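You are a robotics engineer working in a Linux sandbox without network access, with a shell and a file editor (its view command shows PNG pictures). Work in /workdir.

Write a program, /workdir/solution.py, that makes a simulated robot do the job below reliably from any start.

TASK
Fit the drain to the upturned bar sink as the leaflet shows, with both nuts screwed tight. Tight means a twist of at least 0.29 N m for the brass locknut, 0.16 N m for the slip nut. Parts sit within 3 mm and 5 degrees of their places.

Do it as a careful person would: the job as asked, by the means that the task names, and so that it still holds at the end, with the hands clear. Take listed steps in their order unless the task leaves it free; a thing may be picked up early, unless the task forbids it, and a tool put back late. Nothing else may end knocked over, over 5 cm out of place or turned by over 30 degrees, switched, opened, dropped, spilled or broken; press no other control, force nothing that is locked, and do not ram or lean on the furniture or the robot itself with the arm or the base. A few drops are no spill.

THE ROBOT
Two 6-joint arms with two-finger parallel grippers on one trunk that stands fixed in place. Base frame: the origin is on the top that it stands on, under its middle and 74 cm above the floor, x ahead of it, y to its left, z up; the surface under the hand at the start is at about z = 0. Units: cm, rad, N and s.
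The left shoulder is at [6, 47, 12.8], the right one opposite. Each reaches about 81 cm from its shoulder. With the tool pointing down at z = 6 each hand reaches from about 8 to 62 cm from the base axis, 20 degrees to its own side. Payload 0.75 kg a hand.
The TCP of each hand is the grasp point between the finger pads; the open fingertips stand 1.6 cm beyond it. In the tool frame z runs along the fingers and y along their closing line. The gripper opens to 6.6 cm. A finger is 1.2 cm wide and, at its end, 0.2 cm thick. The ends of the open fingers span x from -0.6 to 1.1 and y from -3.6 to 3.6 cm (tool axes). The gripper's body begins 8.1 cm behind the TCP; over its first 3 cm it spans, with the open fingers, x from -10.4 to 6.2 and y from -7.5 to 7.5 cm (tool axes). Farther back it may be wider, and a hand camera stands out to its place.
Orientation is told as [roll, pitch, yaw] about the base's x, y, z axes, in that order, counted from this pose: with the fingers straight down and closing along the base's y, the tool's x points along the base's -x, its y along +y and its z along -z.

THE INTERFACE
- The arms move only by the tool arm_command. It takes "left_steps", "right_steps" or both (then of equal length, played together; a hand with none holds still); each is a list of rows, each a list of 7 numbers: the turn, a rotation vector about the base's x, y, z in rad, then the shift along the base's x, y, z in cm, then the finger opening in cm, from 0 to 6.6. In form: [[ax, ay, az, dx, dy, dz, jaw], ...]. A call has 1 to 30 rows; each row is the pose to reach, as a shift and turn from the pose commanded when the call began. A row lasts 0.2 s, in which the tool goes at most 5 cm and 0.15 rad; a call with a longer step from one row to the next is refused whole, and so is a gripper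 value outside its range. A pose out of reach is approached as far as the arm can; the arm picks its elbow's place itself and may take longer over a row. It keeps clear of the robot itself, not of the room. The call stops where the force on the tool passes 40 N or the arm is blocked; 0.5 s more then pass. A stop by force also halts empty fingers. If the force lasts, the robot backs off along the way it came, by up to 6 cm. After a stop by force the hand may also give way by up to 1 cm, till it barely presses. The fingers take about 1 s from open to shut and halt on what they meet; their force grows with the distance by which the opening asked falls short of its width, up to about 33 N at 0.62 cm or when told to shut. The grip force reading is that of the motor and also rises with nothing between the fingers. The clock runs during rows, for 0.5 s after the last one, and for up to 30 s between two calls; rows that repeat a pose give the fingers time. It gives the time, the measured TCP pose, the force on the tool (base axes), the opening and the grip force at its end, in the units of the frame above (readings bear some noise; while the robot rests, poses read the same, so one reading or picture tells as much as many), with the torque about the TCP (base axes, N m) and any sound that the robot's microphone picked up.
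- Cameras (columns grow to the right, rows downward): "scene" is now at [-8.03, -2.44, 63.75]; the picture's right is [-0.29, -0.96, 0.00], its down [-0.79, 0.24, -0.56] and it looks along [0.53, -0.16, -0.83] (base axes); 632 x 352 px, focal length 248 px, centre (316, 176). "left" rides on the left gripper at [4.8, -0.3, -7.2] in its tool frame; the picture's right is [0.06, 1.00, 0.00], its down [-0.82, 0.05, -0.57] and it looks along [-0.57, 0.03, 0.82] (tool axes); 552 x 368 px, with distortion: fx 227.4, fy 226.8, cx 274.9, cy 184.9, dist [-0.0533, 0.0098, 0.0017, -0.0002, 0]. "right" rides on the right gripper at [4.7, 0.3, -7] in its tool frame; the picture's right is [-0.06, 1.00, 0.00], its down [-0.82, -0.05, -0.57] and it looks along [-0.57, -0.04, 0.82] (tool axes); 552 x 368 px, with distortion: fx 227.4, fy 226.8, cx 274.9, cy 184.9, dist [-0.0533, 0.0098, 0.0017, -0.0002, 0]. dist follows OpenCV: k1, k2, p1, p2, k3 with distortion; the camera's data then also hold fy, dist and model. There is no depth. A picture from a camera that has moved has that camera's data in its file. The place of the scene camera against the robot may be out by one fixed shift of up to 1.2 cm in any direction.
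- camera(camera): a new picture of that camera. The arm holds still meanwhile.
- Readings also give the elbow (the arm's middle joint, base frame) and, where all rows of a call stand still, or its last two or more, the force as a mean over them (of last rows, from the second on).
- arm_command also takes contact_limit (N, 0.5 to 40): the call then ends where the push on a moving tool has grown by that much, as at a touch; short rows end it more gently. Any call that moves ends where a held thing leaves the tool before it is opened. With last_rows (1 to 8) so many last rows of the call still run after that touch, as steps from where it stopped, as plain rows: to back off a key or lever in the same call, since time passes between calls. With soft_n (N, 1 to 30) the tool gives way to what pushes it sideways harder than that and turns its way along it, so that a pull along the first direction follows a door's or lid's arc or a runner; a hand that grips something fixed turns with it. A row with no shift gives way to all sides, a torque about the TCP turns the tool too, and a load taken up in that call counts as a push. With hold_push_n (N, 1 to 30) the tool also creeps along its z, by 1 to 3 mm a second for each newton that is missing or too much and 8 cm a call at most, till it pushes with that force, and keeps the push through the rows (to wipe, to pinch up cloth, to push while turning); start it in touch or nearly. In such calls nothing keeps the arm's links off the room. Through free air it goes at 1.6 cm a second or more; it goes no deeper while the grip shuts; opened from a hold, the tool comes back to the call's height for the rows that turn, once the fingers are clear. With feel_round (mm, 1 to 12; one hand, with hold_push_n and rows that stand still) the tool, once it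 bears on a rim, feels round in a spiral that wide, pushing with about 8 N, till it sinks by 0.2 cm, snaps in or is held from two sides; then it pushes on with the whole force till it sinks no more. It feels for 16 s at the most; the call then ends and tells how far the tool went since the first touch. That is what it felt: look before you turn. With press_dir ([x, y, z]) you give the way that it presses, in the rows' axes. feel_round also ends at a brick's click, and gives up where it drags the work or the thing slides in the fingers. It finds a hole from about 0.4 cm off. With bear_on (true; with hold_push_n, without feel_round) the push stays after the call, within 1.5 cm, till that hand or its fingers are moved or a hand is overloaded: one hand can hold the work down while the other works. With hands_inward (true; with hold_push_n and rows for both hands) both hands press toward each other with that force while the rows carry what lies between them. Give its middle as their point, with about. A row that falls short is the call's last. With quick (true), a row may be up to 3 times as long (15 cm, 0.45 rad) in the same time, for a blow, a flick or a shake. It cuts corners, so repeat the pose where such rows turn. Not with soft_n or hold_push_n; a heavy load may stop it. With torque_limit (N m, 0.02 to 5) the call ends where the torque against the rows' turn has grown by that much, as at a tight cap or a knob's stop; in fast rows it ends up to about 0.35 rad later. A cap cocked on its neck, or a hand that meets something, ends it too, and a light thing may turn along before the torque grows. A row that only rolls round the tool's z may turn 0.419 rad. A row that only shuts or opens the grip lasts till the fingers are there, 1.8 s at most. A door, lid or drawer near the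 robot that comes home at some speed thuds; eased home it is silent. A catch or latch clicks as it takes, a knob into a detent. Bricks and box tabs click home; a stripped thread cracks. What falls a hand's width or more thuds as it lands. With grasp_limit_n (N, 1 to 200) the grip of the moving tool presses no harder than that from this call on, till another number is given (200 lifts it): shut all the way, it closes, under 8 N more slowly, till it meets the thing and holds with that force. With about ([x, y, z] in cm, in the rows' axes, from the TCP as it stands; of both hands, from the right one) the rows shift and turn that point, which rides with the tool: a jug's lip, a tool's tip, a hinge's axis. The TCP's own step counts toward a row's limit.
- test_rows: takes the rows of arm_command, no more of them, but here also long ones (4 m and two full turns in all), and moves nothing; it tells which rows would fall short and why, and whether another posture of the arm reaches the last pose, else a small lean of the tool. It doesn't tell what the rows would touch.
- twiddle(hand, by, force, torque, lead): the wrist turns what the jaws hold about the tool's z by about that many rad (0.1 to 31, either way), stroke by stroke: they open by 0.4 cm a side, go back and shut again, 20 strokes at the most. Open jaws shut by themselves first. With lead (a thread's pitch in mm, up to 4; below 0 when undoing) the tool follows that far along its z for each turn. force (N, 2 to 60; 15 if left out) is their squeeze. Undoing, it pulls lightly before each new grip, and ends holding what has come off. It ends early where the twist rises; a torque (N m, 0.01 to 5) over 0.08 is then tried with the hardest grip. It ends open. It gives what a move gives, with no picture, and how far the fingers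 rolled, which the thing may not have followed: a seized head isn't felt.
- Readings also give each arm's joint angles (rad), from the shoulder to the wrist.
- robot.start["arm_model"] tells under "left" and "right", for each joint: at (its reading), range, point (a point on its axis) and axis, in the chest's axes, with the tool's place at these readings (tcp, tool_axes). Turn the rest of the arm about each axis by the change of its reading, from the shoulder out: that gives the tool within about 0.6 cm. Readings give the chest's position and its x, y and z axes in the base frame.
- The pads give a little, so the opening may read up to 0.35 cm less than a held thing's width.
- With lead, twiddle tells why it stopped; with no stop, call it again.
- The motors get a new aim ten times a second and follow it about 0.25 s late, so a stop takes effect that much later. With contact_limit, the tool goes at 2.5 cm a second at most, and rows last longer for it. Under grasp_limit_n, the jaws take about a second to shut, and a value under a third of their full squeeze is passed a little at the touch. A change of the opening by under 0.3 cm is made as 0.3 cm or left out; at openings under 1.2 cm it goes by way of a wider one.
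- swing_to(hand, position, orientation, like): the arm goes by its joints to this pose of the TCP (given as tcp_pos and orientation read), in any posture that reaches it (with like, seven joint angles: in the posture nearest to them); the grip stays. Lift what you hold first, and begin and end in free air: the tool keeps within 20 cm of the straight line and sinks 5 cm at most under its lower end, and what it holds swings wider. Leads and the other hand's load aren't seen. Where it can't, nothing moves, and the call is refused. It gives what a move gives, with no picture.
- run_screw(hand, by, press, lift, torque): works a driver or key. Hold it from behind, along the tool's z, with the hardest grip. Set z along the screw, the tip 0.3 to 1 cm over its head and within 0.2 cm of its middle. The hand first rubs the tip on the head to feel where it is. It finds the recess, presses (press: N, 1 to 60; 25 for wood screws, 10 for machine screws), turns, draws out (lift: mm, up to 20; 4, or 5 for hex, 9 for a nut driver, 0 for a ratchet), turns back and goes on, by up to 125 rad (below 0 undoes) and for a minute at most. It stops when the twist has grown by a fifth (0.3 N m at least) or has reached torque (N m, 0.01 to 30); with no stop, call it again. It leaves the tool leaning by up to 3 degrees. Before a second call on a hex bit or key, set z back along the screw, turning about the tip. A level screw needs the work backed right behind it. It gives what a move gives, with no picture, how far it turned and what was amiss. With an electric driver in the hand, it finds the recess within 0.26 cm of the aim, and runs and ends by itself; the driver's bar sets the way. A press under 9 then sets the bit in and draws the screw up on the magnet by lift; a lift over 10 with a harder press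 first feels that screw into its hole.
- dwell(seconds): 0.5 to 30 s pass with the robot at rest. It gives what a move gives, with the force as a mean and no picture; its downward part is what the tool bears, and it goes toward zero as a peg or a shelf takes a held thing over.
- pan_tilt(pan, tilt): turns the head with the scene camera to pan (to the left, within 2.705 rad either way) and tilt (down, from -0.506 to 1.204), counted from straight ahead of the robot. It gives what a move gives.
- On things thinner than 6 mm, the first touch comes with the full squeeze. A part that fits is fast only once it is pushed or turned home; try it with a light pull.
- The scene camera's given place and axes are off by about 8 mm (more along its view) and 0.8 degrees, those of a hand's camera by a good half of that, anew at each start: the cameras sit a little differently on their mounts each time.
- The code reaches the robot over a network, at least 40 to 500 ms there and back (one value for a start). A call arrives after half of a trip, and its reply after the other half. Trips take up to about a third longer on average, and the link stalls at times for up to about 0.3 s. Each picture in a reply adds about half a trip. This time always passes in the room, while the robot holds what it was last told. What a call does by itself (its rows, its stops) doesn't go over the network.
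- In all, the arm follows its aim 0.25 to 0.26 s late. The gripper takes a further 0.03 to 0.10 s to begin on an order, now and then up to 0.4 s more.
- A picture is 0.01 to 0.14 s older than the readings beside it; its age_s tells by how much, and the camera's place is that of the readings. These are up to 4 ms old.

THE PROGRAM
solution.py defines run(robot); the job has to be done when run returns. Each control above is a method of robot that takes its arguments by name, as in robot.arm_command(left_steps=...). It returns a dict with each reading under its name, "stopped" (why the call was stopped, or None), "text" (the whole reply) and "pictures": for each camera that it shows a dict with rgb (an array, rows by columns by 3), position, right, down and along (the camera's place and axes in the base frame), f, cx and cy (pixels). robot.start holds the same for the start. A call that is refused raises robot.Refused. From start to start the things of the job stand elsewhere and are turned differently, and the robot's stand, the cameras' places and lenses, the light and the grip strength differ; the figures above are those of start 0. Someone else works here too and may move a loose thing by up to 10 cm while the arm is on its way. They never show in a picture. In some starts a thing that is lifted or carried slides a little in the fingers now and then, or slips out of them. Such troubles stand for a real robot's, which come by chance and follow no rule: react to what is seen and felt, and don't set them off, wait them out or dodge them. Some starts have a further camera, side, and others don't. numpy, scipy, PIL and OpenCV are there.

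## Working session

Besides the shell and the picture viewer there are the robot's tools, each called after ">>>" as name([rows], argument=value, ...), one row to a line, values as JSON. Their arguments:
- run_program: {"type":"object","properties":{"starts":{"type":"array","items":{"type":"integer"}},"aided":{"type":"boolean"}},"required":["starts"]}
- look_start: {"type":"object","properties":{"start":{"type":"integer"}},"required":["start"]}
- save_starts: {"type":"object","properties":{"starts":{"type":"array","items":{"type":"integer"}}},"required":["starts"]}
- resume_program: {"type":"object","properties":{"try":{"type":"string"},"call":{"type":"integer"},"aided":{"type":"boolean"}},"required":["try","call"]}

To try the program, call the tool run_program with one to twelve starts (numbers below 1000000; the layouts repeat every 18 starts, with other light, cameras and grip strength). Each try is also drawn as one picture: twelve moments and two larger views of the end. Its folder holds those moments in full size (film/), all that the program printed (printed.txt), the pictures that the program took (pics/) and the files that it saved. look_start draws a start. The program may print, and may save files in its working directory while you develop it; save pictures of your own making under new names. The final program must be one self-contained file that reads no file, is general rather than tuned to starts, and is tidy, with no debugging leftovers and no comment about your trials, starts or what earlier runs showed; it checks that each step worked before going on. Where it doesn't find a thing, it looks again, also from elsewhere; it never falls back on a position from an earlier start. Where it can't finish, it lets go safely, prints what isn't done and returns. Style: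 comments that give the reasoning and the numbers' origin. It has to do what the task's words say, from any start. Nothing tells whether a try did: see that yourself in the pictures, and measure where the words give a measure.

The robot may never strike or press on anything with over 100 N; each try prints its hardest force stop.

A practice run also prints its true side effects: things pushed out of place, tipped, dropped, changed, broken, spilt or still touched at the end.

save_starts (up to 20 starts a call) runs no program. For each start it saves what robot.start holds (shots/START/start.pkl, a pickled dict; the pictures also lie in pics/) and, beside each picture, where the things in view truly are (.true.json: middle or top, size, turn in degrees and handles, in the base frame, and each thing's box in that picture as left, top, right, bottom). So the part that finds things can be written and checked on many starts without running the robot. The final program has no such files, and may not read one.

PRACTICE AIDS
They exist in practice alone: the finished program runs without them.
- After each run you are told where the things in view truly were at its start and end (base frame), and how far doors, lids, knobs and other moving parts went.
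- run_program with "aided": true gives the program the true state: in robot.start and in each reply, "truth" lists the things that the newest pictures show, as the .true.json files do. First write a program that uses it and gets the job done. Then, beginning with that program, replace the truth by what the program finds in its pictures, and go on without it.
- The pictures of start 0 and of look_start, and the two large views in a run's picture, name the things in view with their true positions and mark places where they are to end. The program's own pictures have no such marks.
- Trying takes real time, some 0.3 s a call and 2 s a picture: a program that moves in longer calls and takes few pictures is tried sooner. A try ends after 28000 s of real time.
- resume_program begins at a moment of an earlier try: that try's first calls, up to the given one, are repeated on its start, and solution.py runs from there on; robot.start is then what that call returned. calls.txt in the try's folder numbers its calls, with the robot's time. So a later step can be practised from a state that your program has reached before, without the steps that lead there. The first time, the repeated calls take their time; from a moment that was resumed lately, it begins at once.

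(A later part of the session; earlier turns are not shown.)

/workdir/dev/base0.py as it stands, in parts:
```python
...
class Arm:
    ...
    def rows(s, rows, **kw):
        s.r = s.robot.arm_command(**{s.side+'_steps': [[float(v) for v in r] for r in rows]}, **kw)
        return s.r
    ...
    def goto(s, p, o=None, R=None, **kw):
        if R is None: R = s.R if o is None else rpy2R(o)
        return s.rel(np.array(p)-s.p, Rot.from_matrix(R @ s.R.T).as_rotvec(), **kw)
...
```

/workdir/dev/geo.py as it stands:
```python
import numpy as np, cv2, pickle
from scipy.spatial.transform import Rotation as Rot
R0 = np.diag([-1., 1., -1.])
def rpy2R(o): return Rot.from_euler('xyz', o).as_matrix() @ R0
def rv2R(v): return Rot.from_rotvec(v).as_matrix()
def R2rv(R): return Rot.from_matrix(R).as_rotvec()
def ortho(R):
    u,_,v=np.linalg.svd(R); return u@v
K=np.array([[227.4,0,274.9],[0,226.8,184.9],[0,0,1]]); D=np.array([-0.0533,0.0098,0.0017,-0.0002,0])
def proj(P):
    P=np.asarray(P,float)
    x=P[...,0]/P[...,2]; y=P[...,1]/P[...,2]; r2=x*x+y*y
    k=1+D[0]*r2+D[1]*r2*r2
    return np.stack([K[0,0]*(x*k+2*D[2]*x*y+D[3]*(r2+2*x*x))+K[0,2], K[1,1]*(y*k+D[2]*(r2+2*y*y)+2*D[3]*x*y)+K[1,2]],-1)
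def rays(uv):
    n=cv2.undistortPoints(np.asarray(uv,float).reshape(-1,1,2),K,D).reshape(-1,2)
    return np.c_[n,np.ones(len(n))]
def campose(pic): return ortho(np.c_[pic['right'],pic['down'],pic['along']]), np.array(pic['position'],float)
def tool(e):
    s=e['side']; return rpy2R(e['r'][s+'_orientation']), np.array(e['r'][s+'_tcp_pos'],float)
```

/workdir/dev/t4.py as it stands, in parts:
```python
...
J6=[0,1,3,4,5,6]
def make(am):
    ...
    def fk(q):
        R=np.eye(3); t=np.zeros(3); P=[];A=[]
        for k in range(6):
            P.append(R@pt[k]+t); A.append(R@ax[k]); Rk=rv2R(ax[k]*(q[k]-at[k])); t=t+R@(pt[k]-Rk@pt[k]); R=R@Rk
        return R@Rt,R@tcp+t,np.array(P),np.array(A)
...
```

View /workdir/start0/pics/000_scene.png

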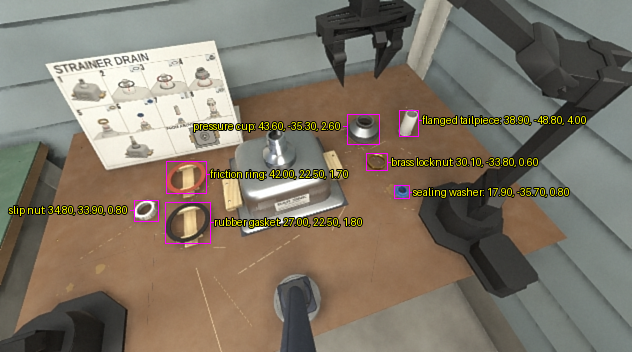

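```bash
cd /workdir; python3 dev/mont.py tmp/m.png 3 1 1 runs/004_start5/{02_leaf,05_slip,07_gask,10_str,11_str,12_str,14_tail,16_cup,18_wash,20_lock,21_lock,13_str}.png; cat dev/mont.py
```

```text
import sys,cv2,numpy as np,glob
# usage: mont.py out cols scale rot files...
out,cols,sc,rot=sys.argv[1],int(sys.argv[2]),float(sys.argv[3]),int(sys.argv[4])
ims=[]
for f in sys.argv[5:]:
    im=cv2.imread(f)
    if rot: im=im[::-1,::-1].copy()
    im=cv2.resize(im,None,fx=sc,fy=sc,interpolation=cv2.INTER_CUBIC)
    cv2.putText(im,f.split('/')[-1][:-4],(5,18),0,0.55,(0,255,255),2)
    ims.append(im)
h=max(i.shape[0] for i in ims);w=max(i.shape[1] for i in ims)
ims=[cv2.copyMakeBorder(i,0,h-i.shape[0],0,w-i.shape[1],0) for i in ims]
while len(ims)%cols: ims.append(np.zeros_like(ims[0]))
cv2.imwrite(out,np.vstack([np.hstack(ims[i:i+cols]) for i in range(0,len(ims),cols)]))
```

View /workdir/tmp/m.png

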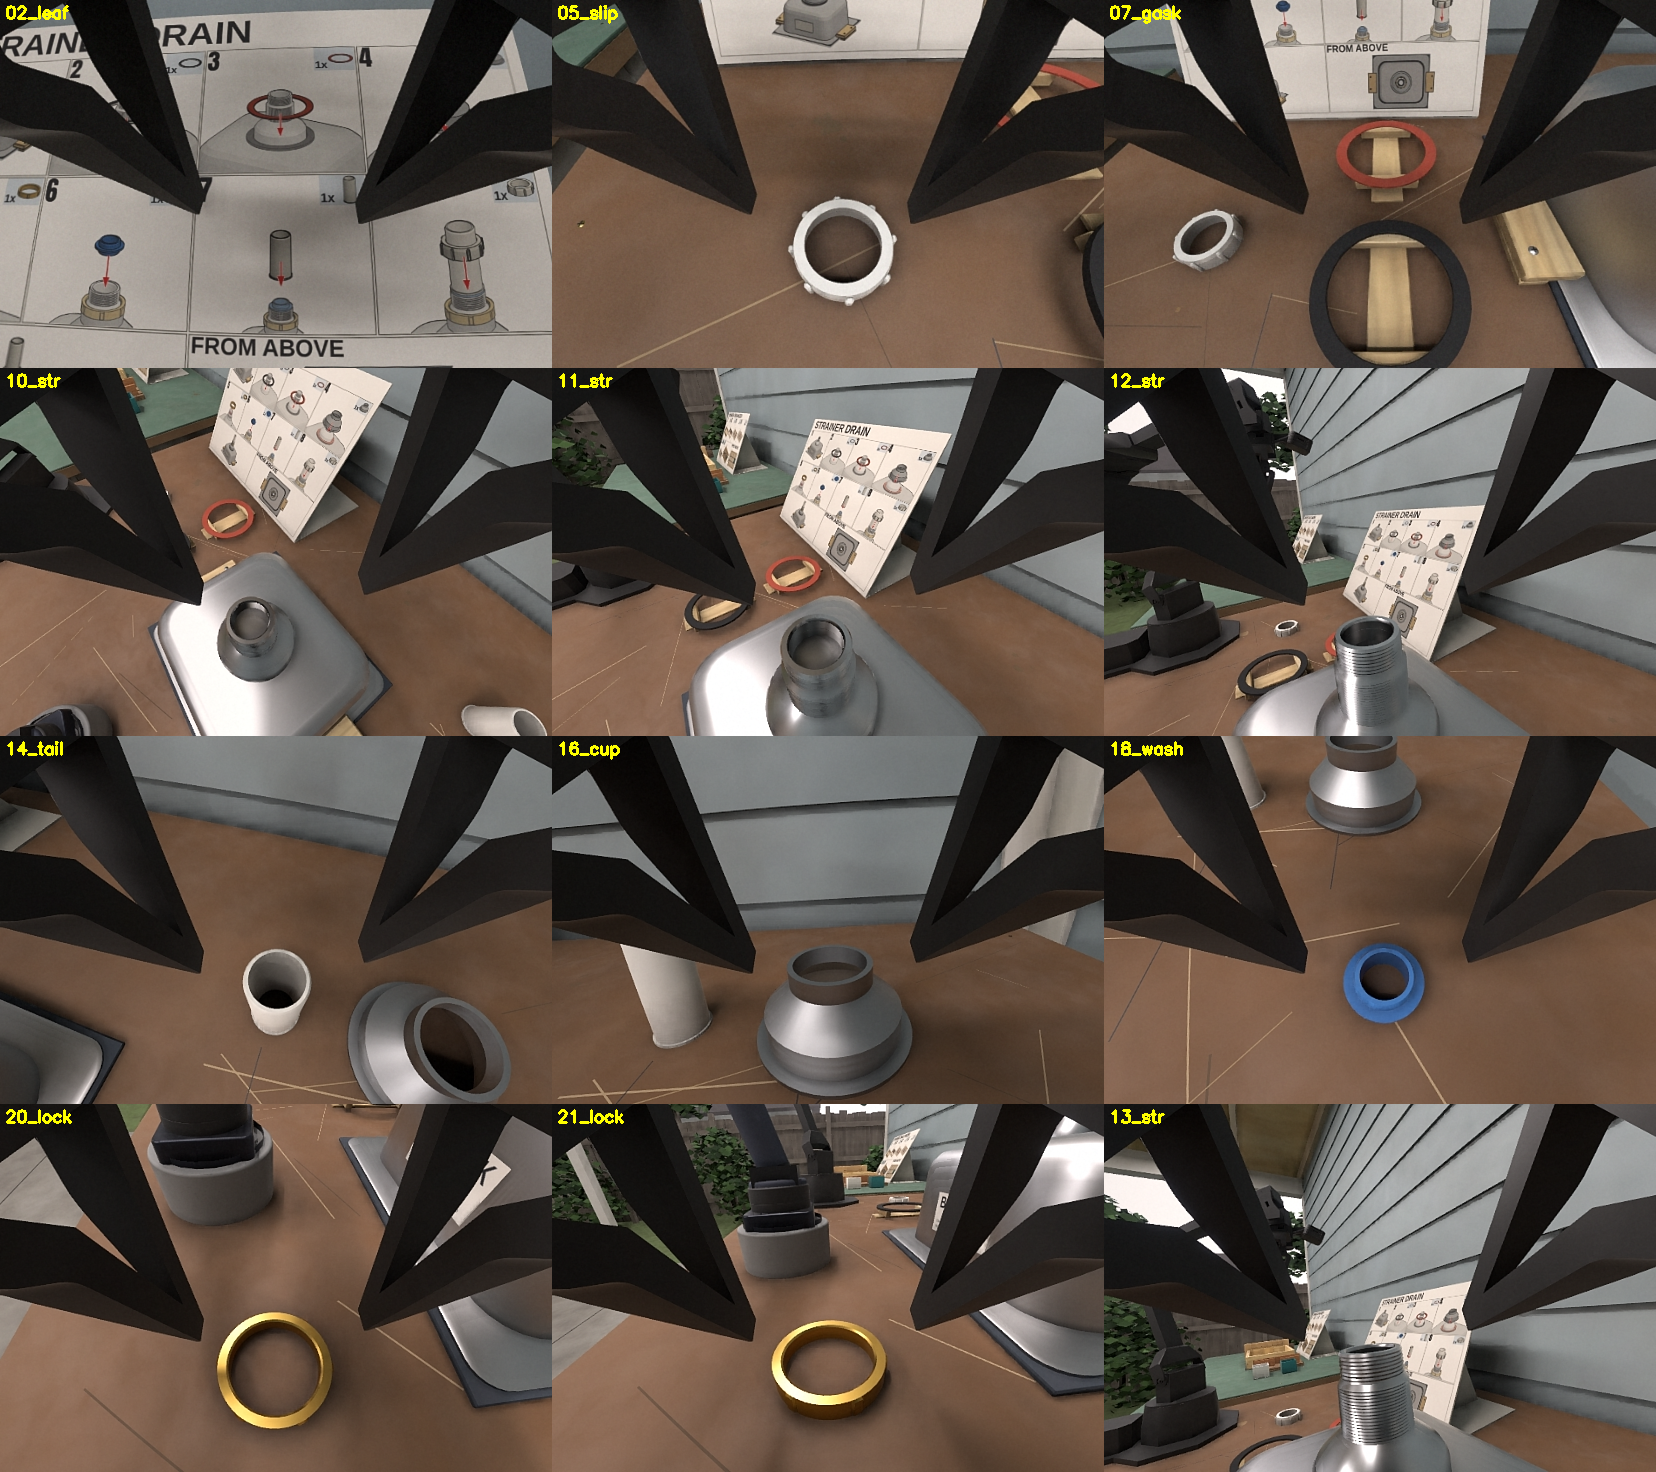

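```bash
cd /workdir; cat > dev/e5.py <<'EOF'
import sys; sys.path.insert(0,'/workdir/dev')
from t4 import make, J6
from geo import rv2R,R2rv
def run(robot):
    np.set_printoptions(precision=2,suppress=True,linewidth=200)
    A=Arm(robot,'right'); fk=make(robot.start['arm_model']['right'])
    L=Arm(robot,'left'); L.goto([25,45,33],[0,0,0])
    LOG=[]; rng=np.random.default_rng(0)
    for q0 in (np.array([0.7,0.3,1.1,0,1.6,0]),np.array([0.1,-0.2,1.9,0,1.44,0])):
        R,t,_,_=fk(q0)
        r=robot.swing_to(hand='right',position=[float(v) for v in t],orientation=[float(v) for v in Rot.from_matrix(R@R0).as_euler('xyz')])
        A.r=r; print('pose',t)
        cur=q0.copy()
        def rec(tag):
            m=np.array(A.r['right_joint angles'])[J6]
            LOG.append((tag,cur.copy(),m,A.r['right_contact_force'],A.r['right_wrist_torque'],A.r['right_tcp_pos'],A.r['right_orientation'],A.r['t']))
            print(tag,((cur-q0)*1000).round(),((m-cur)*1000).round(),((np.array(A.r['right_tcp_pos'])-fk(cur)[1])*10).round(1),((np.array(A.r['right_tcp_pos'])-fk(m)[1])*10).round(1),A.r['right_contact_force'],A.r['t'])
        def go(qs,tag):
            nonlocal cur
            Rc,tc,_,_=fk(cur); rows=[]
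            for q in qs:
                R,t,_,_=fk(q); rows.append(list(R2rv(R@Rc.T))+list(t-tc)+[6.6])
            A.rows(rows); cur=qs[-1].copy(); rec(tag)
        for k in range(8):
            A.r=robot.dwell(seconds=1.0 if k<6 else 5); rec('dwell')
        for k in range(6): go([q0],'zero')
        B=np.array([12,20,20,10,12,10])*1e-3
        for mode in ('plain','dith','dith2'):
            for k in range(8):
                d=rng.choice([-1,1],6)*0.04
                go([q0+d/2,q0+d,q0+d],'away')
                if mode=='plain': go([q0+d*(1-j/6) for j in range(1,7)],mode)
                elif mode=='dith': go([q0+d/2,q0]+[q0+(-1)**(j//2)*B*(1-j/26) for j in range(26)]+[q0],mode)
                else: go([q0+d/2,q0]+[q0+(-1)**j*1.3*B*(1-j/14) for j in range(14)]+[q0],mode)
        for j in range(6):
            e=np.eye(6)[j]
            for v in list(range(0,101,10))+list(range(90,-1,-10)): go([q0+e*v*1e-3]*2,'j%d'%j)
    pickle.dump(LOG,open('log.pkl','wb'))
EOF
cat dev/base0.py dev/e5.py > solution.py
```

```text
(no output)
```

>>> run_program(starts=[14], aided=true)

```text
start 14: the program ran to its end; ended at 668 s after 379 calls; force stops 0; side effects: none; picture: runs/007_start14/film.png
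truly, at the start (base frame, cm): rubber gasket middle [22.0, 27.5, 1.8], turned -90.0 degrees; friction ring middle [37.0, 27.5, 1.7], turned -90.0 degrees; pressure cup middle [45.9, -23.2, 2.6], turned 176.0 degrees; sealing washer middle [1.6, -23.5, 0.8], turned -14.0 degrees; flanged tailpiece middle [32.0, -42.4, 4.0], turned 81.0 degrees; brass locknut middle [23.7, -24.7, 0.6], turned 92.0 degrees; slip nut middle [26.2, 46.9, 0.8], turned -48.0 degrees; drain leaflet middle [54.9, 33.7, 13.3], turned -88.0 degrees
truly, at the end (base frame, cm): rubber gasket middle [22.0, 27.5, 1.8], turned -90.0 degrees; friction ring middle [37.0, 27.5, 1.7], turned -90.0 degrees; pressure cup middle [45.9, -23.2, 2.6], turned 176.0 degrees; sealing washer middle [1.6, -23.5, 0.8], turned -14.0 degrees; flanged tailpiece middle [32.0, -42.4, 4.0], turned 81.0 degrees; brass locknut middle [23.7, -24.7, 0.6], turned 92.0 degrees; slip nut middle [26.2, 46.9, 0.8], turned -48.0 degrees; drain leaflet middle [54.9, 33.7, 13.3], turned -88.0 degrees
9, -0.8, 0.2] 639.5
j4 [0. 0. 0. 0. 0. 0.] [-1.  8.  9.  0.  5. -2.] [-2.7 -0.2 -5.4] [-0.1  0.4 -0.4] [-1.9, 0.7, -0.7] 640.7
j5 [0. 0. 0. 0. 0. 0.] [-1.  8.  9.  0.  3. -2.] [-2.6 -0.2 -5.4] [-0.4  0.4 -0.4] [-1.1, 0.1, -0.4] 642.0
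j5 [ 0.  0.  0.  0.  0. 10.] [-1.  8.  9.  0. -2. -8.] [-1.2 -0.2 -5.5] [-0.   0.3 -0.5] [-0.6, -0.7, -0.9] 643.3
j5 [ 0.  0.  0.  0.  0. 20.] [-1.  8.  9.  0. -2. -6.] [-1.2 -0.2 -5.5] [-0.   0.3 -0.5] [-0.1, 0.4, -0.4] 644.6
j5 [ 0.  0.  0.  0.  0. 30.] [-1.  8.  9.  0. -2. -4.] [-1.2 -0.2 -5.5] [-0.   0.3 -0.5] [0.2, 0.2, 0.0] 645.9
j5 [ 0.  0.  0.  0.  0. 40.] [ -1.   8.   9.   0.  -2. -10.] [-1.2 -0.2 -5.5] [-0.   0.3 -0.5] [0.3, -0.5, 0.3] 647.1
j5 [ 0.  0.  0.  0.  0. 50.] [-1.  8.  9.  0. -2. -8.] [-1.2 -0.2 -5.5] [-0.   0.3 -0.5] [0.0, -0.3, 0.4] 648.4
j5 [ 0.  0.  0.  0.  0. 60.] [-1.  8.  9.  0. -2. -6.] [-1.2 -0.2 -5.5] [-0.   0.3 -0.5] [-0.6, 1.1, -0.7] 649.7
j5 [ 0.  0.  0.  0.  0. 70.] [-1.  8.  9.  0. -2. -5.] [-1.2 -0.2 -5.4] [-0.   0.3 -0.4] [-0.3, -0.4, -0.4] 650.9
j5 [ 0.  0.  0.  0.  0. 80.] [ -1.   8.   9.   0.  -2. -10.] [-1.2 -0.2 -5.4] [-0.   0.3 -0.4] [0.0, 0.3, -0.3] 652.2
j5 [ 0.  0.  0.  0.  0. 90.] [-1.  8.  9.  0. -2. -8.] [-1.2 -0.2 -5.4] [-0.   0.3 -0.4] [0.4, -0.6, 0.4] 653.5
j5 [  0.   0.   0.   0.   0. 100.] [-1.  8.  9.  0. -2. -6.] [-1.2 -0.2 -5.4] [-0.   0.3 -0.4] [-0.3, -0.1, 0.0] 654.7
j5 [ 0.  0.  0.  0.  0. 90.] [-1.  8.  9.  0. -2.  4.] [-1.2 -0.2 -5.4] [-0.   0.3 -0.4] [-0.4, 0.2, 0.6] 656.0
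j5 [ 0.  0.  0.  0.  0. 80.] [-1.  8.  9.  0. -2.  7.] [-1.2 -0.2 -5.4] [-0.   0.3 -0.4] [0.2, 0.0, -0.5] 657.3
j5 [ 0.  0.  0.  0.  0. 70.] [-1.  8.  9.  0.  0.  7.] [-1.5 -0.3 -5.5] [ 0.1  0.2 -0.5] [-0.1, 0.3, 0.2] 658.5
j5 [ 0.  0.  0.  0.  0. 60.] [-1.  8.  9.  0.  0.  5.] [-1.9 -0.4 -5.3] [-0.3  0.1 -0.3] [-0.6, 0.6, -1.5] 659.8
j5 [ 0.  0.  0.  0.  0. 50.] [-1.  8.  9.  0.  3.  9.] [-2.2 -0.4 -5.2] [-0.   0.2 -0.2] [-0.8, 0.3, -0.3] 661.1
j5 [ 0.  0.  0.  0.  0. 40.] [-1.  8.  9.  0.  3.  7.] [-2.2 -0.4 -5.1] [-0.   0.2 -0.1] [-2.2, -0.2, -0.3] 662.4
j5 [ 0.  0.  0.  0.  0. 30.] [-1.  8.  9.  0.  3.  5.] [-2.1 -0.4 -5.1] [ 0.1  0.2 -0.1] [-1.5, 0.1, -0.8] 663.6
j5 [ 0.  0.  0.  0.  0. 20.] [-1.  8.  8.  0.  3.  4.] [-2.  -0.4 -5. ] [-0.1  0.1 -0.3] [-1.4, 0.9, -0.1] 664.9
j5 [ 0.  0.  0.  0.  0. 10.] [-1.  8.  8.  0.  3. 11.] [-1.9 -0.4 -5. ] [ 0.   0.1 -0.3] [0.2, -0.9, -0.8] 666.1
j5 [0. 0. 0. 0. 0. 0.] [-1.  8.  8.  0.  3.  7.] [-1.9 -0.4 -5. ] [ 0.   0.1 -0.3] [-0.3, -0.2, 0.4] 667.4
```

```bash
cd /workdir; head -190 runs/007_start14/printed.txt | grep -v '^away' | sed 's/  */ /g' | cut -c1-130 | head -130
```

```text
pose [ 41.91 -16.76 25.03]
dwell [0. 0. 0. 0. 0. 0.] [-2. 7. 15. -3. 4. -5.] [-0.5 -2.3 -8.4] [ 0.2 0.3 -0.2] [-2.9, -3.4, -1.1] 6.6
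dwell [0. 0. 0. 0. 0. 0.] [-2. 7. 14. -3. 4. -5.] [-0.5 -2.1 -8.3] [ 0.1 0.4 -0.4] [-3.6, -1.9, -2.6] 8.5
dwell [0. 0. 0. 0. 0. 0.] [-2. 9. 14. -3. 4. -5.] [-0.4 -1.9 -8.2] [0. 0.5 0.6] [-2.2, -1.9, -1.1] 10.4
dwell [0. 0. 0. 0. 0. 0.] [-2. 9. 12. -3. 4. -5.] [-0.2 -1.7 -8.1] [-0. 0.5 0.1] [-2.3, -1.9, -0.8] 12.2
dwell [0. 0. 0. 0. 0. 0.] [-2. 9. 12. -3. 2. -3.] [-0.1 -1.6 -8. ] [-0.2 0.3 0.1] [-0.9, -0.9, -0.5] 14.1
dwell [0. 0. 0. 0. 0. 0.] [ 0. 9. 12. -3. 2. -3.] [-0.1 -1.4 -8. ] [ 0.4 -0.2 0.1] [-0.5, -1.5, 0.3] 16.0
dwell [0. 0. 0. 0. 0. 0.] [ 0. 11. 10. -3. 2. -3.] [-0.1 -1.1 -8. ] [-0. -0.2 0.4] [-1.7, -0.9, -0.1] 21.9
dwell [0. 0. 0. 0. 0. 0.] [ 0. 11. 8. -3. 2. -3.] [ 0. -0.8 -8.1] [-0.2 -0.1 -0.3] [-1.6, -0.9, 0.9] 27.8
zero [0. 0. 0. 0. 0. 0.] [ 0. 11. 8. -3. 2. -3.] [ 0. -0.7 -8.1] [-0.2 -0. -0.3] [-1.4, -0.6, 0.1] 28.8
zero [0. 0. 0. 0. 0. 0.] [ 0. 11. 8. -3. 2. -3.] [ 0. -0.7 -8.2] [-0.2 -0. -0.4] [-1.0, -0.9, -0.4] 29.9
zero [0. 0. 0. 0. 0. 0.] [ 0. 11. 8. -3. 2. -3.] [ 0. -0.6 -8.2] [-0.2 0.1 -0.4] [-1.1, 0.0, 0.3] 31.0
zero [0. 0. 0. 0. 0. 0.] [ 0. 12. 8. -3. 2. -3.] [ 0. -0.6 -8.2] [-0.2 -0. 0. ] [-1.0, -0.7, -0.7] 32.0
zero [0. 0. 0. 0. 0. 0.] [ 0. 12. 8. -3. 2. -3.] [-0.3 -0.6 -8.3] [-0.5 -0. -0.1] [-0.4, -1.0, 0.4] 33.1
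zero [0. 0. 0. 0. 0. 0.] [ 0. 12. 8. -3. 2. -3.] [-0.3 -0.6 -8.4] [-0.5 -0. -0.2] [-1.5, -0.8, -0.2] 34.2
plain [0. 0. 0. 0. 0. 0.] [ 5. 26. 21. -3. -5. -7.] [ -0.6 1.7 -19.2] [ 0. -0.1 -0.4] [0.5, 1.2, -1.8] 37.8
plain [0. 0. 0. 0. 0. 0.] [-4. 5. 1. 2. 6. 5.] [ 0.8 -1.5 -3.4] [ 0.4 0.1 -0.6] [0.4, 0.6, 1.7] 41.3
plain [0. 0. 0. 0. 0. 0.] [ 5. 32. 15. 3. 6. 2.] [ -1.5 2.5 -19.8] [0.3 0.2 0.1] [0.1, 0.5, -0.8] 44.8
plain [0. 0. 0. 0. 0. 0.] [ 7. 32. 0. 0. 6. -3.] [ -0.2 4.6 -15.2] [ 0. 0.5 -0. ] [4.5, 3.0, 2.7] 48.4
plain [0. 0. 0. 0. 0. 0.] [-5. 30. 17. -3. 2. 2.] [ 2.3 -2.2 -19.7] [ 0.1 -0.1 -0.1] [1.0, 1.2, -0.1] 51.9
plain [0. 0. 0. 0. 0. 0.] [5. 9. 1. 0. 0. 3.] [-0.9 2.2 -4.8] [-0.1 -0.2 -0.3] [0.0, 0.6, 0.8] 55.5
plain [0. 0. 0. 0. 0. 0.] [ -7. 11. -4. -2. 4. -10.] [ 2.6 -2. -3.2] [-0.6 0.1 0.8] [0.4, 0.2, 1.4] 59.0
plain [0. 0. 0. 0. 0. 0.] [-7. 9. 5. 2. 2. 5.] [ 1.8 -2.1 -6.1] [ 0. 0.2 -0.2] [-1.7, -0.5, -0.5] 62.6
dith [0. 0. 0. 0. 0. 0.] [ 0. 14. 7. 0. 0. -3.] [ 0.5 0.6 -8.6] [0. 0.2 0.2] [0.9, 1.5, 1.4] 70.7
dith [0. 0. 0. 0. 0. 0.] [ 0. 21. 14. -2. 2. 0.] [ -0.2 -0.3 -14.3] [-0.4 0.1 0.1] [-1.2, -1.0, -1.5] 78.9
dith [0. 0. 0. 0. 0. 0.] [ 2. 19. 17. 2. -8. 0.] [ 0.1 1.4 -14.3] [ 0.1 -0.4 -0.1] [1.0, 1.8, -0.2] 87.1
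dith [0. 0. 0. 0. 0. 0.] [ 0. 21. 14. -2. 2. -2.] [ 0.4 -0.6 -14.3] [ 0.2 -0.2 0.1] [-0.7, -1.1, -1.6] 95.2
dith [0. 0. 0. 0. 0. 0.] [ 0. 19. 12. -2. 0. 0.] [ 0.6 -0.2 -13.2] [ 0.1 -0.1 -0.4] [0.8, -0.2, -0.9] 103.4
dith [0. 0. 0. 0. 0. 0.] [ 0. 18. 8. 0. 0. 0.] [ 0.5 0.5 -11.1] [-0.2 -0.1 -0.1] [-0.7, -1.0, 0.0] 111.6
dith [0. 0. 0. 0. 0. 0.] [ 2. 19. 3. 0. 2. -2.] [ 0.9 1.4 -10.3] [ 0.5 -0.2 -0.4] [1.0, 1.3, 1.0] 119.8
dith [0. 0. 0. 0. 0. 0.] [ 0. 18. 7. 0. 4. -2.] [ 0.6 -0.1 -10.9] [ 0.4 -0.2 -0.1] [0.5, 0.7, -0.3] 127.9
dith2 [0. 0. 0. 0. 0. 0.] [ 2. 18. 7. 0. 4. 0.] [ -0.1 0.7 -10.7] [ 0.3 -0.2 0.1] [0.1, 0.2, 0.9] 133.7
dith2 [0. 0. 0. 0. 0. 0.] [-2. 16. 8. 0. 0. -3.] [ 0.6 -0.3 -10. ] [-0.5 0. 0.1] [1.5, 1.0, 0.1] 139.4
dith2 [0. 0. 0. 0. 0. 0.] [-2. 16. 15. -2. 0. 0.] [ 0.1 -0.9 -12.5] [-0.4 0.4 -0.2] [1.1, 0.1, 0.8] 145.2
dith2 [0. 0. 0. 0. 0. 0.] [ 0. 18. 10. 0. 0. -2.] [ 0.4 0.7 -11.9] [-0. 0.3 -0.3] [0.3, -0.6, 0.1] 150.9
dith2 [0. 0. 0. 0. 0. 0.] [ 0. 18. 12. 0. -3. -2.] [ 0.6 0.6 -11.7] [-0.1 0.1 0.5] [1.5, 2.0, 1.3] 156.7
dith2 [0. 0. 0. 0. 0. 0.] [-2. 23. 7. 0. 4. -2.] [ 1.3 0.1 -13. ] [0.1 0.3 0.1] [0.1, 1.3, -0.5] 162.6
dith2 [0. 0. 0. 0. 0. 0.] [-2. 18. 10. -2. 0. -3.] [ 1.1 -0.4 -11.6] [-0.2 0.3 0. ] [1.4, 1.4, 0.7] 168.4
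dith2 [0. 0. 0. 0. 0. 0.] [ 0. 12. 12. 0. -3. 2.] [ -0.2 0.5 -10.1] [-0.3 0.4 -0.7] [1.3, 0.6, 1.2] 174.2
j0 [0. 0. 0. 0. 0. 0.] [ 0. 12. 14. 0. -3. 2.] [ -0.2 0.5 -10.2] [-0.1 0.6 -0.2] [0.4, 0.1, 1.4] 175.5
j0 [10. 0. 0. 0. 0. 0.] [-5. 12. 14. -2. 2. 2.] [ 0.6 -2.6 -10.1] [-0.3 0.2 0.1] [-0.9, -1.4, -0.7] 176.7
j0 [20. 0. 0. 0. 0. 0.] [-4. 12. 14. -2. -3. 2.] [ 1.8 -2.1 -10.2] [ 0.4 -0.3 -0.2] [0.1, 0.1, 0.4] 178.0
j0 [30. 0. 0. 0. 0. 0.] [-7. 12. 14. 0. -3. 2.] [ 2.2 -2.4 -10.2] [ 0.1 0.1 -0.2] [-0.3, 0.0, 0.5] 179.3
j0 [40. 0. 0. 0. 0. 0.] [-3. 12. 10. -2. 6. 2.] [ 0.3 -1.7 -9.3] [ 0. 0.5 -0.3] [-2.3, -3.4, -2.2] 180.6
j0 [50. 0. 0. 0. 0. 0.] [-5. 14. 10. -2. -1. 2.] [ 1.8 -1.2 -9.2] [-0.3 0.5 0.5] [0.3, -0.3, -0.3] 181.8
j0 [60. 0. 0. 0. 0. 0.] [-8. 14. 10. 2. -3. 2.] [ 2.8 -2.2 -9.3] [-0.1 -0.2 0.4] [0.5, 0.0, 0.1] 183.1
j0 [70. 0. 0. 0. 0. 0.] [-6. 14. 10. 0. 0. 2.] [ 2. -1.9 -9.4] [-0. 0.1 0.4] [-0.5, 0.0, 1.4] 184.4
j0 [80. 0. 0. 0. 0. 0.] [-9. 14. 10. 2. -1. 2.] [ 3. -2.4 -9.5] [0.1 0.1 0.2] [2.1, 1.6, 1.9] 185.6
j0 [90. 0. 0. 0. 0. 0.] [-5. 14. 10. -2. 0. 2.] [ 1.4 -1.8 -9.7] [-0.6 0. 0.1] [-1.1, -0.6, 0.0] 186.9
j0 [100. 0. 0. 0. 0. 0.] [-8. 14. 10. 0. 0. 0.] [ 2.7 -2.6 -9.7] [-0.1 -0.1 0.1] [1.4, 1.6, 1.5] 188.2
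j0 [90. 0. 0. 0. 0. 0.] [ 2. 14. 10. 0. 0. 0.] [-0.8 0.9 -9.7] [-0.2 0.1 0.1] [0.6, 0.2, -0.4] 189.5
j0 [80. 0. 0. 0. 0. 0.] [ 2. 14. 10. 2. 0. -2.] [-0.8 0.8 -9.8] [ 0.1 -0.3 -0. ] [0.1, -0.3, -0.2] 190.8
j0 [70. 0. 0. 0. 0. 0.] [ 1. 14. 10. 3. 0. -2.] [-0.9 1. -9.9] [-0.2 0.2 -0.1] [-0.8, 0.1, 0.2] 192.0
j0 [60. 0. 0. 0. 0. 0.] [ 6. 14. 10. -2. -1. -2.] [-1.5 2.1 -9.8] [-0.1 0.1 -0.1] [1.3, 1.5, -0.1] 193.3
j0 [50. 0. 0. 0. 0. 0.] [ 4. 14. 10. 0. 0. -2.] [-1.2 1.1 -9.7] [-0.1 -0.4 0.1] [-0.1, 0.1, -0.1] 194.6
j0 [40. 0. 0. 0. 0. 0.] [ 4. 14. 10. 2. 0. -2.] [-1.1 1.4 -9.7] [ 0.3 -0.4 0.1] [0.0, -1.0, -1.3] 195.8
j0 [30. 0. 0. 0. 0. 0.] [ 5. 14. 10. 0. 6. -2.] [ -2.3 0.7 -10. ] [ 0.1 -0.4 -0.1] [-1.5, -1.3, -1.0] 197.1
j0 [20. 0. 0. 0. 0. 0.] [ 3. 14. 10. 2. 2. -2.] [-0.9 0.9 -9.7] [ 0.5 -0.3 0.1] [-2.8, -1.6, -1.3] 198.4
j0 [10. 0. 0. 0. 0. 0.] [ 0. 14. 10. 3. 2. -2.] [-0.7 0.8 -9.5] [-0.1 0.6 0.3] [1.0, 0.4, 0.7] 199.7
j0 [0. 0. 0. 0. 0. 0.] [ 2. 14. 10. -2. -3. -3.] [ 0.2 0.9 -9.8] [-0. 0. -0.1] [1.9, 2.3, 1.2] 200.9
j1 [0. 0. 0. 0. 0. 0.] [ 2. 14. 10. -3. -3. -3.] [ 0.2 0.8 -9.9] [-0.1 0.1 -0.2] [1.3, 2.1, 0.8] 202.2
j1 [ 0. 10. 0. 0. 0. 0.] [ 2. 8. 10. -3. -1. -2.] [-0.9 -0.1 -6.7] [-0.4 -0. 0.2] [-1.4, -1.9, 0.1] 203.5
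j1 [ 0. 20. 0. 0. 0. 0.] [ 2. 6. 10. -2. -1. -2.] [-0.9 0. -7. ] [-0. 0. -1.] [-2.5, -1.8, -0.8] 205.0
j1 [ 0. 30. 0. 0. 0. 0.] [ 2. 3. 10. -2. -1. -2.] [-1.5 -0. -5.5] [-0.4 0.3 -0.9] [-0.1, -1.0, 0.5] 206.2
j1 [ 0. 40. 0. 0. 0. 0.] [ 2. 9. 14. 0. 4. -2.] [-2. -0.6 -8.6] [0.3 0.1 0.2] [-2.9, -2.5, -1.4] 207.5
j1 [ 0. 50. 0. 0. 0. 0.] [ 2. 6. 14. 0. 0. -2.] [-2.1 -0.5 -7.3] [-0.2 -0.1 -0.1] [-1.5, -1.4, -1.2] 208.8
j1 [ 0. 60. 0. 0. 0. 0.] [ 2. 7. 14. 0. 0. -2.] [-1.8 -0.5 -7.6] [ 0.2 -0.1 0.1] [-1.4, -1.1, 0.8] 210.1
j1 [ 0. 70. 0. 0. 0. 0.] [ 2. 5. 14. 0. -5. -2.] [-1.5 -0.3 -6.5] [-0.1 -0.3 0.2] [-1.3, -0.7, 0.7] 211.3
j1 [ 0. 80. 0. 0. 0. 0.] [ 2. 7. 14. -2. -1. -2.] [-1.5 -0.9 -7.6] [ 0.1 -0.2 0. ] [-1.9, -2.5, -0.9] 212.6
j1 [ 0. 90. 0. 0. 0. 0.] [ 2. 6. 14. -2. -1. -2.] [-1.7 -0.9 -7.5] [ 0.1 -0.2 -0.4] [-2.4, -0.8, 0.2] 213.9
j1 [ 0. 100. 0. 0. 0. 0.] [ 2. 7. 14. -2. -1. -2.] [-1.5 -1. -7.3] [ 0.2 -0.3 0.3] [-2.5, -1.2, -0.5] 215.2
j1 [ 0. 90. 0. 0. 0. 0.] [ 2. 18. 8. -2. -3. -3.] [ 0.2 0.8 -11.1] [ 0.2 0. -0.1] [0.8, 0.7, 1.0] 216.4
j1 [ 0. 80. 0. 0. 0. 0.] [ 2. 28. 8. -2. 0. -3.] [ 0.4 0.9 -15.9] [ 0.2 -0. -0.1] [0.8, 0.1, -0.7] 217.7
j1 [ 0. 70. 0. 0. 0. 0.] [ 2. 33. 8. 0. 4. -3.] [ 0. 0.7 -18.2] [ 0.3 -0.3 0.1] [1.3, 1.3, -1.4] 219.1
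j1 [ 0. 60. 0. 0. 0. 0.] [ 2. 36. 7. -2. 4. -3.] [ 0.4 0.7 -19.7] [ 0. -0.3 -0.3] [1.3, 0.7, -0.8] 220.3
j1 [ 0. 50. 0. 0. 0. 0.] [ 2. 37. 7. 0. 4. -3.] [ 0.6 1.7 -19.7] [0.2 0.1 0.1] [1.1, 1.6, -1.4] 221.6
j1 [ 0. 40. 0. 0. 0. 0.] [ 2. 32. 7. -2. 2. -3.] [ 0.9 1. -17.2] [ 0.2 -0.4 0.3] [2.1, 1.8, 0.8] 222.9
j1 [ 0. 30. 0. 0. 0. 0.] [ 2. 31. 7. -2. 4. -3.] [ 0.7 0.9 -16.9] [ 0.1 -0.3 0.1] [2.5, 2.9, 1.5] 224.2
j1 [ 0. 20. 0. 0. 0. 0.] [ 2. 27. 10. -3. 0. -3.] [ 1.3 0.9 -15.8] [ 0.6 -0.2 0.1] [3.9, 3.6, 1.5] 225.5
j1 [ 0. 10. 0. 0. 0. 0.] [ 2. 34. 10. -3. 6. -3.] [ 0.9 0.7 -19. ] [ 0.4 -0.1 0.3] [1.3, 0.1, -1.2] 226.7
j1 [0. 0. 0. 0. 0. 0.] [ 2. 32. 8. 0. 4. -3.] [ 0.6 1.2 -17.5] [-0. -0.5 0.2] [1.0, 0.4, -1.0] 228.0
j2 [0. 0. 0. 0. 0. 0.] [ 2. 30. 8. 0. 4. -3.] [ 0.6 1.2 -17.2] [ 0.1 -0.4 -0.5] [0.5, 0.0, -0.7] 229.3
j2 [ 0. 0. 10. 0. 0. 0.] [ 2. 30. 2. 0. 2. -3.] [ 1.5 2. -14.7] [ 0.1 -0.4 0.1] [3.5, 2.7, 0.6] 230.6
j2 [ 0. 0. 20. 0. 0. 0.] [ 2. 28. 2. 2. 0. -3.] [ 1.1 2.3 -13.5] [-0.1 -0.5 0.3] [2.3, 2.7, 1.9] 231.8
j2 [ 0. 0. 30. 0. 0. 0.] [ 2. 25. 4. 0. 2. -3.] [ 0.5 1.2 -13.4] [-0.2 -0.5 -0.4] [2.5, 1.8, 0.3] 233.1
j2 [ 0. 0. 40. 0. 0. 0.] [ 2. 25. 10. 0. -3. -3.] [ 0.7 1.4 -14.2] [ 0.1 -0.3 0.5] [1.4, 1.7, 0.0] 234.4
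j2 [ 0. 0. 50. 0. 0. 0.] [ 2. 23. -0. -2. 4. -3.] [ 1. 1.3 -11.1] [ 0.2 -0.1 -0.4] [1.8, 0.5, 0.7] 235.7
j2 [ 0. 0. 60. 0. 0. 0.] [ 2. 23. 4. -3. 0. -3.] [ 1. 1. -12.3] [-0. -0.3 -0.4] [2.2, 2.7, 1.6] 237.0
j2 [ 0. 0. 70. 0. 0. 0.] [ 2. 23. 8. 0. -5. -3.] [ 1. 1.6 -12.9] [ 0.2 -0.2 0.1] [3.0, 2.7, 1.7] 238.2
j2 [ 0. 0. 80. 0. 0. 0.] [ 2. 23. 3. -2. -1. -3.] [ 1.1 1.3 -11.5] [ 0. -0.2 -0.1] [3.0, 2.4, -0.1] 239.5
j2 [ 0. 0. 90. 0. 0. 0.] [ 2. 23. -1. 0. 4. -3.] [ 0.8 1.6 -9.7] [ 0.3 -0.1 0.5] [1.9, 1.4, 1.1] 240.8
j2 [ 0. 0. 100. 0. 0. 0.] [ 2. 23. 1. 0. 4. -3.] [ 0.2 0.9 -10.5] [ 0.1 -0.4 0.2] [1.0, -0.2, 0.4] 242.1
j2 [ 0. 0. 90. 0. 0. 0.] [ 2. 23. 6. 0. 9. -3.] [ -0.9 0.1 -11.6] [ 0.3 -0.1 0.7] [-2.6, -1.9, -1.7] 243.3
j2 [ 0. 0. 80. 0. 0. 0.] [ 2. 23. 10. 0. 2. -3.] [ -0.2 0.2 -13.1] [ 0.4 -0.4 0.5] [-1.1, -1.1, -1.8] 244.6
j2 [ 0. 0. 70. 0. 0. 0.] [ 2. 23. 12. 0. 2. -3.] [ -0.9 0. -14.1] [-0.1 -0.4 0.1] [0.0, 0.1, -0.8] 245.9
j2 [ 0. 0. 60. 0. 0. 0.] [ 2. 23. 16. 0. 2. -3.] [ -1.1 -0.3 -15.7] [ 0.2 -0.4 -0.1] [-0.8, -0.9, -2.0] 247.1
j2 [ 0. 0. 50. 0. 0. 0.] [ 2. 23. 19. -2. 0. -3.] [ -0.9 -0.4 -16. ] [ 0.2 -0.2 0.5] [-1.0, 0.3, -1.7] 248.4
j2 [ 0. 0. 40. 0. 0. 0.] [ 2. 21. 17. -3. -1. -3.] [ -0.2 -0.4 -15.5] [ 0.4 -0.4 -0.4] [-1.0, -2.2, -2.0] 249.7
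j2 [ 0. 0. 30. 0. 0. 0.] [ 2. 21. 17. -2. 2. -3.] [ -0.5 -0.5 -15.4] [ 0.5 -0.2 -0.2] [-2.1, 0.1, -1.1] 251.0
j2 [ 0. 0. 20. 0. 0. 0.] [ 0. 21. 16. -2. 0. -3.] [ -0.4 -0. -15.4] [-0.5 0.4 -0.5] [1.1, 0.9, 0.7] 252.2
j2 [ 0. 0. 10. 0. 0. 0.] [ 0. 21. 16. 0. 4. -3.] [ -0.8 -0.3 -15.3] [-0. 0.3 -0.3] [-1.1, -1.4, -1.3] 253.5
j2 [0. 0. 0. 0. 0. 0.] [ 0. 21. 15. -2. 4. -3.] [ -0.4 -0.4 -15.1] [-0.1 0.4 -0.4] [-1.5, -1.1, -1.7] 254.8
j3 [0. 0. 0. 0. 0. 0.] [ 0. 21. 15. -2. 2. -3.] [ 0. -0.1 -14.8] [-0. 0.4 -0.1] [0.5, 0.6, -0.3] 256.1
j3 [ 0. 0. 0. 10. 0. 0.] [ 0. 21. 15. -5. 2. -3.] [ 0.3 -0.4 -14.5] [-0.1 0.5 0.2] [1.3, 0.1, -1.1] 257.3
j3 [ 0. 0. 0. 20. 0. 0.] [ 0. 21. 14. -6. 2. -3.] [ 0.7 -0.8 -14.5] [-0. 0.2 -0. ] [-0.5, 0.2, -1.3] 258.6
j3 [ 0. 0. 0. 30. 0. 0.] [ 0. 19. 19. -4. -8. -3.] [ 1. 0.3 -15.2] [-0.2 0.4 -0.4] [4.0, 3.3, 1.7] 259.9
j3 [ 0. 0. 0. 40. 0. 0.] [ 0. 19. 19. -5. -1. -3.] [ 0.2 -0.7 -15.1] [-0.1 0.4 -0.1] [-0.9, -0.4, -1.2] 261.2
j3 [ 0. 0. 0. 50. 0. 0.] [ 0. 19. 19. -3. -5. -3.] [ 0.4 0.1 -14.9] [-0.2 0.4 0.1] [1.4, 2.0, 0.9] 262.4
j3 [ 0. 0. 0. 60. 0. 0.] [ 0. 19. 14. -2. 4. -3.] [ -0.4 -0.4 -13.8] [-0.2 0.4 -0.3] [-2.2, -1.1, -1.4] 263.7
j3 [ 0. 0. 0. 70. 0. 0.] [ 0. 19. 14. -5. 0. -3.] [ 0.4 -0.5 -13.7] [-0.4 0.2 -0.2] [2.1, 0.7, -0.1] 265.0
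j3 [ 0. 0. 0. 80. 0. 0.] [ 0. 19. 14. -5. 0. -3.] [ 0.7 -0.5 -13.6] [-0.1 0.2 -0.1] [0.5, -0.1, 0.2] 266.2
j3 [ 0. 0. 0. 90. 0. 0.] [ 0. 19. 14. -6. 0. -3.] [ 0.7 -0.7 -13.4] [-0.2 0.1 0.1] [0.1, 1.2, -0.4] 267.5
j3 [ 0. 0. 0. 100. 0. 0.] [ 0. 19. 14. -4. -1. -3.] [ 0.5 -0.1 -13.2] [-0.3 0.3 0.3] [0.7, -0.1, -1.2] 268.9
j3 [ 0. 0. 0. 90. 0. 0.] [ 0. 19. 10. -1. 6. -3.] [ -0.6 -0.2 -12.1] [-0.4 0.2 0.2] [-1.7, -2.4, -1.8] 270.1
j3 [ 0. 0. 0. 80. 0. 0.] [ 0. 19. 12. 0. -1. -3.] [ 0.4 0.6 -12.3] [-0.1 0.2 0.5] [1.5, 0.4, 0.5] 271.4
j3 [ 0. 0. 0. 70. 0. 0.] [ 0. 19. 12. 3. 2. -3.] [ -0.3 0.6 -12.4] [0. 0.1 0.4] [0.0, 0.4, 0.0] 272.7
j3 [ 0. 0. 0. 60. 0. 0.] [ 0. 18. 12. -1. -3. -3.] [ 0.4 0.5 -12.3] [-0.4 0.1 -0. ] [2.5, 1.4, 2.5] 273.9
j3 [ 0. 0. 0. 50. 0. 0.] [ 0. 18. 12. 4. -1. -3.] [ -0.2 1.1 -12.3] [-0.1 0.2 -0. ] [0.6, 1.2, -0.1] 275.2
j3 [ 0. 0. 0. 40. 0. 0.] [ 0. 18. 14. 0. -5. -3.] [ 0.8 0.8 -12.8] [0. 0.2 0.1] [3.2, 2.1, 2.5] 276.5
j3 [ 0. 0. 0. 30. 0. 0.] [ 0. 18. 14. 3. -1. -3.] [ -0.3 0.8 -12.8] [-0.1 0.3 0.1] [1.2, 1.4, -0.9] 277.8
j3 [ 0. 0. 0. 20. 0. 0.] [ 0. 18. 14. 1. -1. -2.] [ 0.1 0.3 -12.2] [0.1 0. 0.8] [-0.1, 0.1, 0.1] 279.1
j3 [ 0. 0. 0. 10. 0. 0.] [ 0. 18. 12. 4. 6. -2.] [ -1.2 -0. -12. ] [ 0. -0. 0.4] [-1.7, -1.0, -1.1] 280.3
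j3 [0. 0. 0. 0. 0. 0.] [ 0. 18. 12. 3. 4. -2.] [ -0.6 0.4 -11.9] [0.2 0.3 0.5] [-0.2, -0.4, -0.5] 281.6
j4 [0. 0. 0. 0. 0. 0.] [ 0. 18. 12. 3. 2. -2.] [ -0.6 0.4 -11.8] [-0.1 0. 0.5] [-0.8, -0.3, -0.6] 282.9
j4 [ 0. 0. 0. 0. 10. 0.] [ 0. 18. 12. 2. 4. -2.] [ -0.5 -0. -11.8] [0.2 0. 0.6] [-1.8, -0.6, -2.1] 284.1
j4 [ 0. 0. 0. 0. 20. 0.] [ 0. 18. 10. 0. 1. -2.] [ 0.1 0.1 -11.4] [-0.2 -0.2 0.2] [0.1, -0.4, -0.1] 285.4
j4 [ 0. 0. 0. 0. 30. 0.] [ 0. 18. 10. -2. -2. -2.] [ 0.7 0. -11.5] [-0.2 -0.3 0. ] [1.5, 0.9, 0.8] 286.7
j4 [ 0. 0. 0. 0. 40. 0.] [ 0. 18. 12. -2. 6. -2.] [ -0.2 -0.9 -11.5] [0.2 0. 0.7] [-1.6, -2.3, -1.8] 288.0
j4 [ 0. 0. 0. 0. 50. 0.] [ 0. 18. 10. 0. -1. -2.] [ 0.1 0.2 -11.2] [-0.5 -0.3 0.2] [-0.3, 0.0, -0.4] 289.3
j4 [ 0. 0. 0. 0. 60. 0.] [ 0. 18. 10. 0. -0. -2.] [ 0.3 0.1 -11.1] [-0.1 -0.3 0.2] [0.1, -0.8, -0.6] 290.6
```

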